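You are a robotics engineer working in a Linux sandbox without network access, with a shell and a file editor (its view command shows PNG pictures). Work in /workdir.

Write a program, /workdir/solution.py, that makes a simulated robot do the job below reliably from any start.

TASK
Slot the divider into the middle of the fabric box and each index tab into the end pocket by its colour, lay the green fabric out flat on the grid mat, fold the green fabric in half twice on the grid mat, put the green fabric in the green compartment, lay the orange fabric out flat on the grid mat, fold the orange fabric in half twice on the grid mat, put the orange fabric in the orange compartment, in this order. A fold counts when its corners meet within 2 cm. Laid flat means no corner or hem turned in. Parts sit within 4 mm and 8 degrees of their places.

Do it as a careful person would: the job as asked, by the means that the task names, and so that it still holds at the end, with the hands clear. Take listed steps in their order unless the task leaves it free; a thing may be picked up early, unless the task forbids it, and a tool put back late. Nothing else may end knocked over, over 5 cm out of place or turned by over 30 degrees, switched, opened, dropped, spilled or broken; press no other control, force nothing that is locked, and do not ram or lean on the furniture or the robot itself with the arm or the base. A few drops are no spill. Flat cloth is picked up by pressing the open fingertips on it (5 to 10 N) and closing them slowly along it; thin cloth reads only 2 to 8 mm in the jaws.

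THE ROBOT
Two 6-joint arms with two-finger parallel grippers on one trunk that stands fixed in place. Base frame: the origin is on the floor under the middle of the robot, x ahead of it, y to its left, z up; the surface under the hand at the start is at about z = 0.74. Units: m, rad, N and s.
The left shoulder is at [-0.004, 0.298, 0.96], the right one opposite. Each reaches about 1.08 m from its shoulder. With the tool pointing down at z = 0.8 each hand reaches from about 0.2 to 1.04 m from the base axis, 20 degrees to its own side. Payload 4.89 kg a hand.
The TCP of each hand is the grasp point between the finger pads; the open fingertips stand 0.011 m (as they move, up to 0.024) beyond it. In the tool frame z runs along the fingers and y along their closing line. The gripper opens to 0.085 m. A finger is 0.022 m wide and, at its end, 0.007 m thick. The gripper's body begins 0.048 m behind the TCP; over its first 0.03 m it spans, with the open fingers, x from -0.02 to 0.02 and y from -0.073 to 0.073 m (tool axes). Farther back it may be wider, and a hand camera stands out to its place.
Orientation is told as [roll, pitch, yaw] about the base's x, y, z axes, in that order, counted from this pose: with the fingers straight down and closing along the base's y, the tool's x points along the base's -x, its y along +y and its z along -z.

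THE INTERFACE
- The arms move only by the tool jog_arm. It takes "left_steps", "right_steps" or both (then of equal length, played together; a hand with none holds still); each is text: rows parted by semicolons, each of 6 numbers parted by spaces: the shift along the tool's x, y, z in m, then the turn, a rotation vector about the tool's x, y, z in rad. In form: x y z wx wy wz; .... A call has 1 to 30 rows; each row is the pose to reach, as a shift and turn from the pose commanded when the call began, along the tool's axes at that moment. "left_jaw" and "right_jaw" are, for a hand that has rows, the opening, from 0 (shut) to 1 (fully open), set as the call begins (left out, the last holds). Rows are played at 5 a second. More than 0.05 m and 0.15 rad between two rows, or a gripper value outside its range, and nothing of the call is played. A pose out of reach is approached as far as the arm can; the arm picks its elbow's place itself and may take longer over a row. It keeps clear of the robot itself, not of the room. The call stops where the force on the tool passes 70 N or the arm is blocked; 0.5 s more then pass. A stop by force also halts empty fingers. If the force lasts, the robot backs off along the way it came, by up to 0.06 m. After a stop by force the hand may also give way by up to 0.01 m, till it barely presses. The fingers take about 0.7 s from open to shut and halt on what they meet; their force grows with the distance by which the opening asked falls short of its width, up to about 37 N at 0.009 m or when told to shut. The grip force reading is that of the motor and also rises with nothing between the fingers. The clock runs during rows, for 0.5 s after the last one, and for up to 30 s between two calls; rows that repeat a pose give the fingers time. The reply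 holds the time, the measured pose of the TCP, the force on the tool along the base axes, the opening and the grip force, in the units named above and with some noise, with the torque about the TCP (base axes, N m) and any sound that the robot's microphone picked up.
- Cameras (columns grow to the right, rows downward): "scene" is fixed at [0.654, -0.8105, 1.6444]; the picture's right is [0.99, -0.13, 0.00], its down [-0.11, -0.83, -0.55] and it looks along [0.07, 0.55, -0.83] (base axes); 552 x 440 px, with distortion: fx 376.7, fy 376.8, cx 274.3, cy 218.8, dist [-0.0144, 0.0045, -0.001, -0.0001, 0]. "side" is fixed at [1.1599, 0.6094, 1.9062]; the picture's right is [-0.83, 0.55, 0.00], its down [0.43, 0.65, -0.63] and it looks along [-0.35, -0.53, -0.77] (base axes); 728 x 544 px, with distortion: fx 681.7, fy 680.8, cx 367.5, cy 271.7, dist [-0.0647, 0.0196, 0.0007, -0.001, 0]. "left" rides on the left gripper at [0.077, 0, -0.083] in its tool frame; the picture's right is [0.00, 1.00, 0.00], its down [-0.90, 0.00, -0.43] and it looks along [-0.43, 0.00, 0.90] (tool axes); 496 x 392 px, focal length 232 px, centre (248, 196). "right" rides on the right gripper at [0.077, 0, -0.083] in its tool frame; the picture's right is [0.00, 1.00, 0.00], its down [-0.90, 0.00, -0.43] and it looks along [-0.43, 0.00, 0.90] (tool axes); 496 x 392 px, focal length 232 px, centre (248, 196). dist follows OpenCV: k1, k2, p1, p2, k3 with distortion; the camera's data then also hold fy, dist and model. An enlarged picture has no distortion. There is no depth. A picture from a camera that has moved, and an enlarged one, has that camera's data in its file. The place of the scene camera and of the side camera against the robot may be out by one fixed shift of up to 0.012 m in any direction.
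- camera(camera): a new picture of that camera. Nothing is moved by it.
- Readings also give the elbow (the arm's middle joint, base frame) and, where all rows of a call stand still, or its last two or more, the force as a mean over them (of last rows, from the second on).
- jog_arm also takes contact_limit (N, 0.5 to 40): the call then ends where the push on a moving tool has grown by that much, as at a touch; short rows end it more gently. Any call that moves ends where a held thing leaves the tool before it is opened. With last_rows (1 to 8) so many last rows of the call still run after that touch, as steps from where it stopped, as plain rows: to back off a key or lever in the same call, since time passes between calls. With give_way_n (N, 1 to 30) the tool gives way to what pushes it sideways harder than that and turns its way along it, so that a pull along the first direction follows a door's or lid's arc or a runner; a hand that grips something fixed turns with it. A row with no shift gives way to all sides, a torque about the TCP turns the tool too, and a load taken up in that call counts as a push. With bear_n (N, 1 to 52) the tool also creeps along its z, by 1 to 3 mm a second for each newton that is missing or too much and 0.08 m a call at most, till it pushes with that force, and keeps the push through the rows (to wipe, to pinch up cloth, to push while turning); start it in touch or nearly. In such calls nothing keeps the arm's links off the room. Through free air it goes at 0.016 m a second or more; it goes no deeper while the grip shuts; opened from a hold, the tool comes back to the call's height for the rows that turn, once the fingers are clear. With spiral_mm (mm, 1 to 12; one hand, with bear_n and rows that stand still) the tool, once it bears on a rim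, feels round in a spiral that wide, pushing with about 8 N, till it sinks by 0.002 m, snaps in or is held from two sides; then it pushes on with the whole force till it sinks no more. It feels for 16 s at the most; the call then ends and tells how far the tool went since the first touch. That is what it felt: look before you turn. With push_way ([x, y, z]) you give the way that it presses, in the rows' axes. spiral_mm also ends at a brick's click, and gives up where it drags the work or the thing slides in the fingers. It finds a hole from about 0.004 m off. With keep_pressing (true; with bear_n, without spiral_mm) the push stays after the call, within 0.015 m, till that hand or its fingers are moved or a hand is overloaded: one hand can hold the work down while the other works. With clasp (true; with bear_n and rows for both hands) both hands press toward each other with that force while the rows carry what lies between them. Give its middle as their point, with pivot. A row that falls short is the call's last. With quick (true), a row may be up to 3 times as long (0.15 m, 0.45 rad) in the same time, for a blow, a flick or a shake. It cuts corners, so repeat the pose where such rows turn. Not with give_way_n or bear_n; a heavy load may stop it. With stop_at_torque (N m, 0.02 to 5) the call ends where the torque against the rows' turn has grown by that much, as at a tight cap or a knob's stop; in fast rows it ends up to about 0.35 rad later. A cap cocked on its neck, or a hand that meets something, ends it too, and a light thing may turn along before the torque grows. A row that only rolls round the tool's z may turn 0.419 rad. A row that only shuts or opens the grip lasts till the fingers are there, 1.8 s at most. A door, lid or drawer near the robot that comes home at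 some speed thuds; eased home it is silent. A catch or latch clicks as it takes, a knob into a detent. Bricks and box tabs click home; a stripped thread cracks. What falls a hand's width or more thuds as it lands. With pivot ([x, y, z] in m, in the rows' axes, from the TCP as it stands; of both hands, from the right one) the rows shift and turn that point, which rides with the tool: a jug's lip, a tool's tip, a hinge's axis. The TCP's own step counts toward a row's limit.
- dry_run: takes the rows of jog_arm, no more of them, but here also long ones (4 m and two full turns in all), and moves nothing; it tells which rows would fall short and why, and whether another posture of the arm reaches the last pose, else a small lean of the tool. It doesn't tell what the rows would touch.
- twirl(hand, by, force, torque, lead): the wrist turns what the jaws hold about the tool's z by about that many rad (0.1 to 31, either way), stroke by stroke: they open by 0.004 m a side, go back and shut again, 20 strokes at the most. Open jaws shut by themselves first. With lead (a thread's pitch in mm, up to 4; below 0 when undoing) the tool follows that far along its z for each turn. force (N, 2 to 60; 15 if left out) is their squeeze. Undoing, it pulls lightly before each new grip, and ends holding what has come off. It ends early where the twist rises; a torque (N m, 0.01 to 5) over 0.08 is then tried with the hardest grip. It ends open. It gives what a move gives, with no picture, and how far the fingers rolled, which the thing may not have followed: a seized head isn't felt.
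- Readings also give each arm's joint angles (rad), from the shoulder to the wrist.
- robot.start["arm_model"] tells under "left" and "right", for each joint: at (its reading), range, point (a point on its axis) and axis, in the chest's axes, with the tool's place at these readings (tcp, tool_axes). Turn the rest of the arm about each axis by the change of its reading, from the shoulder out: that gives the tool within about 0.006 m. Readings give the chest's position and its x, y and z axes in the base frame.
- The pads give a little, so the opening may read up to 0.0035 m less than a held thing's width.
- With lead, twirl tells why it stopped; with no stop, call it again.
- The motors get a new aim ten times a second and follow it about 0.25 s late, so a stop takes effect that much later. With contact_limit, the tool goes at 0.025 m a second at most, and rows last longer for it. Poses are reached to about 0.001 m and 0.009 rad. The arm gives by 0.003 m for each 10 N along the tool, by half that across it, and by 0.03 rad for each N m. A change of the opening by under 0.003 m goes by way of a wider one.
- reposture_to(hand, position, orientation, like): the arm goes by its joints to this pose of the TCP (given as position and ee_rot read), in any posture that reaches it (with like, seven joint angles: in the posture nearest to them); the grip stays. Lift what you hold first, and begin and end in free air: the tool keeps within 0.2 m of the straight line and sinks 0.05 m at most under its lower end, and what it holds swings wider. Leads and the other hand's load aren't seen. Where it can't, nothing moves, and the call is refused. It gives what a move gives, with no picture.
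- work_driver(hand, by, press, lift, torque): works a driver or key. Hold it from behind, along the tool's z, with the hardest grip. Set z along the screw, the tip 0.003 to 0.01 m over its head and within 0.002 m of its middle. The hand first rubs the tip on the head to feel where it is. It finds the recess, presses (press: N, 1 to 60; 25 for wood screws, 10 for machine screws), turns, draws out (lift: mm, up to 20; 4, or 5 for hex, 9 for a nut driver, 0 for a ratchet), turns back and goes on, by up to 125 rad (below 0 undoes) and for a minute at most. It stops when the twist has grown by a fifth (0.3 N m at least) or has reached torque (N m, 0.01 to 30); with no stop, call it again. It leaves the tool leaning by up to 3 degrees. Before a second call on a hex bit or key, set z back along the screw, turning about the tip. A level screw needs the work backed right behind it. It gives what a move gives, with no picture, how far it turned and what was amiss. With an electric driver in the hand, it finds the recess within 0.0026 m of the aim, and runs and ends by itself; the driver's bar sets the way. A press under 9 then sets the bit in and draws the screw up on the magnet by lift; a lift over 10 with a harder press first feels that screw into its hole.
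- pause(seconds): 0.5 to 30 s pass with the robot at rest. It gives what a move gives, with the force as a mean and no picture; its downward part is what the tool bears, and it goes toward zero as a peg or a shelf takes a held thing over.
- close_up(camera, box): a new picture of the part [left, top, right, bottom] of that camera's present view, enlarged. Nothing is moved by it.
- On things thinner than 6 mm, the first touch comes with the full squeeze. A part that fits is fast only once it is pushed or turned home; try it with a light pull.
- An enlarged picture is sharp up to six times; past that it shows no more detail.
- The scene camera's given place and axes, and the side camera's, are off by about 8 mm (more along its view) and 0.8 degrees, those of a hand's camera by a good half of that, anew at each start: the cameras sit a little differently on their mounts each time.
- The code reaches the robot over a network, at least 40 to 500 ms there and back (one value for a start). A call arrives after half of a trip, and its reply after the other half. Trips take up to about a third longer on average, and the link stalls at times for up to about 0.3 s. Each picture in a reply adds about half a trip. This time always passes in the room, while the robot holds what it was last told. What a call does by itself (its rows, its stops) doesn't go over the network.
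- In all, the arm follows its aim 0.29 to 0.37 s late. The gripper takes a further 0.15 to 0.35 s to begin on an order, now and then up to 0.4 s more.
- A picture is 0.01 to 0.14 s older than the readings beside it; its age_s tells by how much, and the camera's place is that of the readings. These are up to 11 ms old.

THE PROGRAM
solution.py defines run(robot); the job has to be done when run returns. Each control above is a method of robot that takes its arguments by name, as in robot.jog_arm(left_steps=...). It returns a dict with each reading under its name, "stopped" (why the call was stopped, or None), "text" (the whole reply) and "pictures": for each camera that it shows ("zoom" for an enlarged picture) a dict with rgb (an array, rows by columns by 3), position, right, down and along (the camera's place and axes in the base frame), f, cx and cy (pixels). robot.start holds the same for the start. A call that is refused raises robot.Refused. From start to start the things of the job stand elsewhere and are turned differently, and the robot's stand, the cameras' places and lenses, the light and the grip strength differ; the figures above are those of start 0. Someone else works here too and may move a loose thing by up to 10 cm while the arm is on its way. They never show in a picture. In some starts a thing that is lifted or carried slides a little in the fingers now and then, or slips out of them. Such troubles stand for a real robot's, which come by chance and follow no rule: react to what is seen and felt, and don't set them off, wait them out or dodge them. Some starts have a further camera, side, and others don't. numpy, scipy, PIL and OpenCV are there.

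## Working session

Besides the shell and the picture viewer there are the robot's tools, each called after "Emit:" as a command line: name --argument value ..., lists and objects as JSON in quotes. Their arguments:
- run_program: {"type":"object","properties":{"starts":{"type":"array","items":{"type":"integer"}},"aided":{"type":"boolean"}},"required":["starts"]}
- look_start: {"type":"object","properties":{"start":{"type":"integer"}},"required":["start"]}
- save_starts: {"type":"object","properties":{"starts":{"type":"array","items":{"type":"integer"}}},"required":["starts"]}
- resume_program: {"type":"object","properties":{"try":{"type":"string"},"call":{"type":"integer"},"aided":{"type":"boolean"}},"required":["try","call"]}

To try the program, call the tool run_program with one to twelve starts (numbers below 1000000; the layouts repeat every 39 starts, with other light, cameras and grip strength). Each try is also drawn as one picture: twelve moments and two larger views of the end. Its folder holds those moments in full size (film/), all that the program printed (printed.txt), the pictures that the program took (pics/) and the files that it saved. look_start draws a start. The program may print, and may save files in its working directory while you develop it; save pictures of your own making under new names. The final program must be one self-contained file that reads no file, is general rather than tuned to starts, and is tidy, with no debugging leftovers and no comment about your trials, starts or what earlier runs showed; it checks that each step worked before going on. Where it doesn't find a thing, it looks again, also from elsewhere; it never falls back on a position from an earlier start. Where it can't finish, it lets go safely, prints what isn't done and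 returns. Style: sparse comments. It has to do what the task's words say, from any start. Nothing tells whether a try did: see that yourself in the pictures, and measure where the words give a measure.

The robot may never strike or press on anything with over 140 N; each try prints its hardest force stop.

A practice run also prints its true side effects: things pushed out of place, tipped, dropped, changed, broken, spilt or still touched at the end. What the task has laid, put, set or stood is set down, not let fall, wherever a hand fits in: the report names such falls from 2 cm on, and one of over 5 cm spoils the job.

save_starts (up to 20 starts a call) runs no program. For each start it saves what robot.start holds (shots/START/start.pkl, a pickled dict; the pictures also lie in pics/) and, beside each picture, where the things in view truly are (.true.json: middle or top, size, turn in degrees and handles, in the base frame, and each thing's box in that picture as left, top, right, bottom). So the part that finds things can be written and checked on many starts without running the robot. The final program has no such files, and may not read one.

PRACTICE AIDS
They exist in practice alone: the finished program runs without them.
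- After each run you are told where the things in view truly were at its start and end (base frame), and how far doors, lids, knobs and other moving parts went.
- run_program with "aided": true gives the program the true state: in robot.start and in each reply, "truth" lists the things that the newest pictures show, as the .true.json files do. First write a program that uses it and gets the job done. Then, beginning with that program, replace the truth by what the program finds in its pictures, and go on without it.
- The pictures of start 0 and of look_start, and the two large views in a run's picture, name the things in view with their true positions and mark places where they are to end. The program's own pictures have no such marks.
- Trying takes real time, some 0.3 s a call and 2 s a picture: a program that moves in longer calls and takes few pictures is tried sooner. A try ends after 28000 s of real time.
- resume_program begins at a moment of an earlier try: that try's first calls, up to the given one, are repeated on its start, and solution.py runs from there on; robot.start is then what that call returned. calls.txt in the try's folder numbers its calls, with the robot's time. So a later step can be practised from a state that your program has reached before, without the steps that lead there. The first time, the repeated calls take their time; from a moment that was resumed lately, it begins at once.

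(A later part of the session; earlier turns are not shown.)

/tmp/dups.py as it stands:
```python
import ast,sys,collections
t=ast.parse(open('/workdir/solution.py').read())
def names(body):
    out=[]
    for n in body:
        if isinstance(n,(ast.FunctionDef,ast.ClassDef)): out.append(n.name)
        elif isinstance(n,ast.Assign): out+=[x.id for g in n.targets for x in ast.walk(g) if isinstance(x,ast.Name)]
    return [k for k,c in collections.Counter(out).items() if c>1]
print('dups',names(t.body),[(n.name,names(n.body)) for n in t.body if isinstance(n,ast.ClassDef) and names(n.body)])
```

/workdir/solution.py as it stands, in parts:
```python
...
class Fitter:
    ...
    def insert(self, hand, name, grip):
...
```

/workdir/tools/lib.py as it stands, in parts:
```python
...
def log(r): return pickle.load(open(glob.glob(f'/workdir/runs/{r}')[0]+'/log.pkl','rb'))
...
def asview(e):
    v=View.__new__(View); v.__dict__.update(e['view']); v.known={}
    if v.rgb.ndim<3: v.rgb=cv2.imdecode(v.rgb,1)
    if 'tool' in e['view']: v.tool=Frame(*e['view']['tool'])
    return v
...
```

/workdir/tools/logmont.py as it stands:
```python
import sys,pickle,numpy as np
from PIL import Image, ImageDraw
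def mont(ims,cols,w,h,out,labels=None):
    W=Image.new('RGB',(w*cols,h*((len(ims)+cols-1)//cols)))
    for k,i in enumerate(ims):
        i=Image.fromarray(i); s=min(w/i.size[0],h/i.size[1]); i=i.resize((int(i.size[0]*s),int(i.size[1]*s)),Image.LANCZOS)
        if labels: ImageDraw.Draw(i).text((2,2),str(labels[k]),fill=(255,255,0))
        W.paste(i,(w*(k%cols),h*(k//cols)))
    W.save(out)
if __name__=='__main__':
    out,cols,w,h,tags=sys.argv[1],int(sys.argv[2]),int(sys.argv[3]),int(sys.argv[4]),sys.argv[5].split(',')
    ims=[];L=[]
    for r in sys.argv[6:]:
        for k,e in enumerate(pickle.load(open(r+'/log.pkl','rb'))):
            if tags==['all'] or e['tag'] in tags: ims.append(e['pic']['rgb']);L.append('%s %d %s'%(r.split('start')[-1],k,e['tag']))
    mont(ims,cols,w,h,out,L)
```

Emit:
resume_program --try "036_start236" --call 374

```text
start 236: the program ran to its end; ended at 772 s after 82 calls; force stops 0; side effects: none; picture: runs/038_start236/film.png
truly, at the start (base frame, m): divider middle [1.008, -0.23, 0.779], turned -125.0 degrees; green index tab middle [0.943, -0.246, 0.774], turned -125.0 degrees; orange index tab middle [1.001, -0.164, 0.774], turned -125.0 degrees; green fabric middle [0.62, -0.487, 0.755]; grid mat top [0.725, -0.226, 0.74], turned -99.0 degrees; green compartment top [0.719, 0.069, 0.746], turned -99.0 degrees; orange fabric middle [0.807, -0.548, 0.756]; orange compartment top [0.891, 0.042, 0.746], turned -99.0 degrees; fabric box middle [0.805, 0.055, 0.765], turned -99.0 degrees; doll bodice middle [0.655, 0.319, 0.758], turned -119.0 degrees; doll hat middle [0.743, 0.3, 0.748], turned -99.0 degrees; hat bobble middle [0.576, 0.332, 0.749], turned -99.0 degrees; striped doll stocking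 middle [0.677, 0.397, 0.758], turned -99.0 degrees; doll flounce middle [0.761, 0.383, 0.747], turned -99.0 degrees; doll shoe middle [0.596, 0.419, 0.747], turned -129.0 degrees
truly, at the end (base frame, m): divider middle [0.805, 0.055, 0.779], turned -99.0 degrees; green index tab middle [0.63, 0.082, 0.79], turned -99.0 degrees; orange index tab middle [0.98, 0.028, 0.79], turned -100.0 degrees; green fabric middle [0.715, 0.072, 0.75]; grid mat top [0.725, -0.226, 0.74], turned -99.0 degrees; green compartment top [0.719, 0.069, 0.746], turned -99.0 degrees; orange fabric middle [0.643, -0.179, 0.742]; orange compartment top [0.891, 0.042, 0.746], turned -99.0 degrees; hat bobble middle [0.576, 0.332, 0.749], turned -99.0 degrees; doll bodice middle [0.655, 0.319, 0.758], turned -119.0 degrees; doll hat middle [0.743, 0.3, 0.748], turned -99.0 degrees; fabric box middle [0.805, 0.055, 0.765], turned -99.0 degrees; doll shoe middle [0.596, 0.419, 0.747], turned -129.0 degrees; striped doll stocking middle [0.677, 0.397, 0.758], turned -99.0 degrees
Setback: the orange fabric is out of shape.
The orange fabric lies flat on the mat.
Setback: the orange fabric is out of shape.
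The orange fabric lies flat on the mat.
```

```bash
cd /workdir; cp /tmp/final_v2.py solution.py; cut -c1-160 runs/038_start236/notes.txt; python - <<'E'
import sys; sys.path.insert(0,'/workdir/tools')
from lib import *
L=[e for e in log('038_start236') if e['tag']=='survey']
mont([asview(e).rgb for e in L],4,400,316,'view/a.png',list(range(len(L))))
E
```

```text
[9 652 #3] FOLD0 orange [ 56.  -1.   6.   6. 244.  21.] False
[9 652 #3] shift [-0.08  0.04] -0.01
[21 674 #6] cloth 0.0576 [12. -2.  5.  8.  7.  9.] 
[21 674 #6] scrape [ 0.11 -0.13] 10 8 -2.37 0.069
[33 699 #9] cloth 0.0574 [13. -1.  4.  6.  6. 10.] FLAT
[44 714 #12] FOLD0 orange [ 63.  -1.   7.   4. 242.  27.] False
[44 714 #12] shift [-0.08   0.041] -0.02
[56 736 #15] cloth 0.0576 [12. -2.  4.  7.  6.  9.] 
[56 736 #15] flaw [ 0.09 -0.1 ] 9 0
[72 757 #18] cloth 0.0578 [10.  0.  5.  6.  6.  9.] FLAT
[83 772 #21] FOLD0 orange [ 12.  -2.   6.   4. 242.   8.] True
[83 772 #21] TIME UP
```

View /workdir/view/a.png

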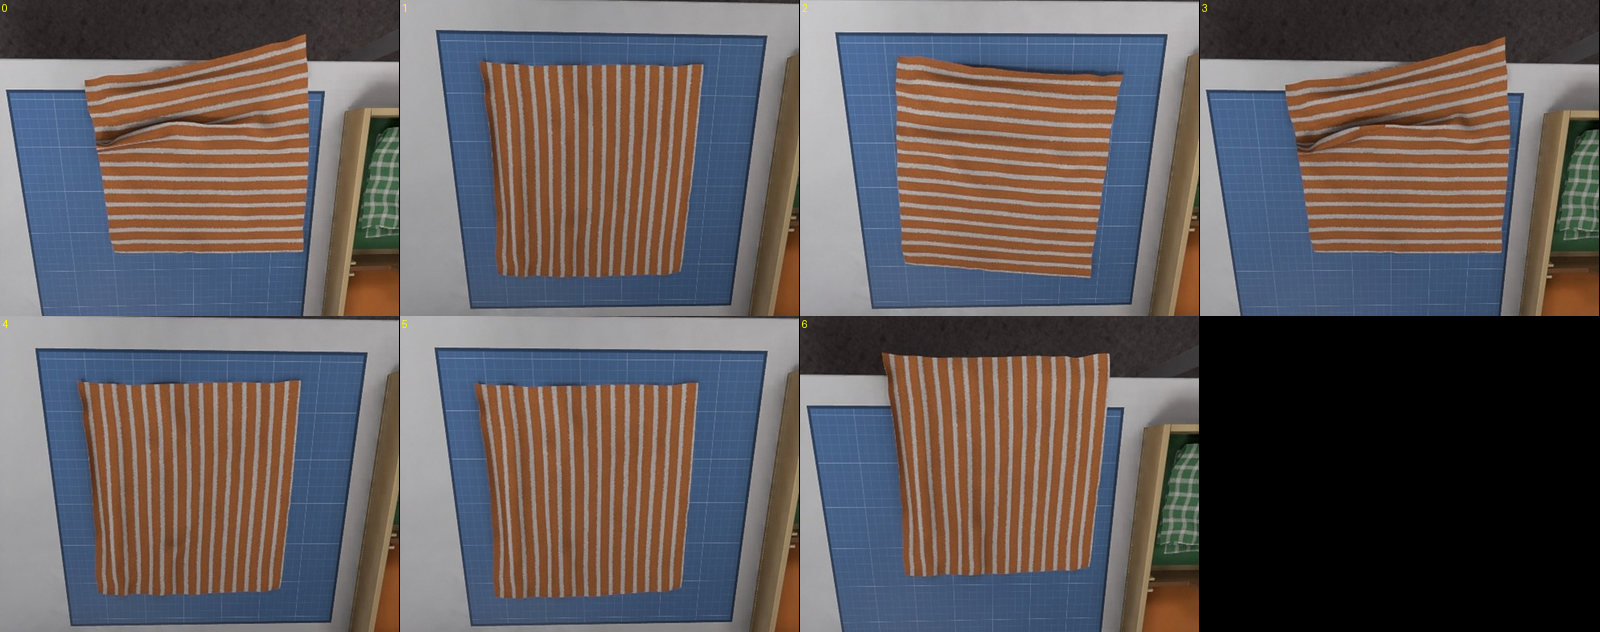

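```bash
cd /workdir; cp /tmp/final_v3.py solution.py; python -c "import solution; print(callable(solution.run))"; python /tmp/dups.py; python /tmp/unused.py solution.py; grep -nE '\b(note|mark|report|truly|savelog|open)\(|pickle|truth|TimeUp' solution.py; diff /tmp/final_v2.py solution.py | grep -c '^>'; tail -22 solution.py
```

```text
True
dups [] []
2545 lines; longest 165
6
def run(robot):
    cell = Cell(robot)
    fitter, fabrics = Fitter(cell), []
    left = ['slot in the %s' % NAMES[name] for name in PARTS] + ['spread, fold and stow the %s fabric' % colour for colour in COMPARTMENTS]
    try:
        cell.find_mat()
        for name in PARTS:
            fitter.slot(name)
            print('Done: %s.' % left.pop(0))
        for colour in COMPARTMENTS:
            fabrics.append(Fabric(cell, colour))
            fabrics[-1].put_away()
            print('Done: %s.' % left.pop(0))
    except Exception as trouble:
        print('Stopped: %s. Not done: %s.' % (trouble, '; '.join(left)))
    for worker in [fitter] + fabrics:
        with contextlib.suppress(Trouble):
            worker.set_down()
    with contextlib.suppress(Trouble):
        cell.body.travel({hand: cell.park(hand) for hand in HANDS}, dict.fromkeys(HANDS, FULL_OPEN))
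    if not left:
        print('All done.')
```

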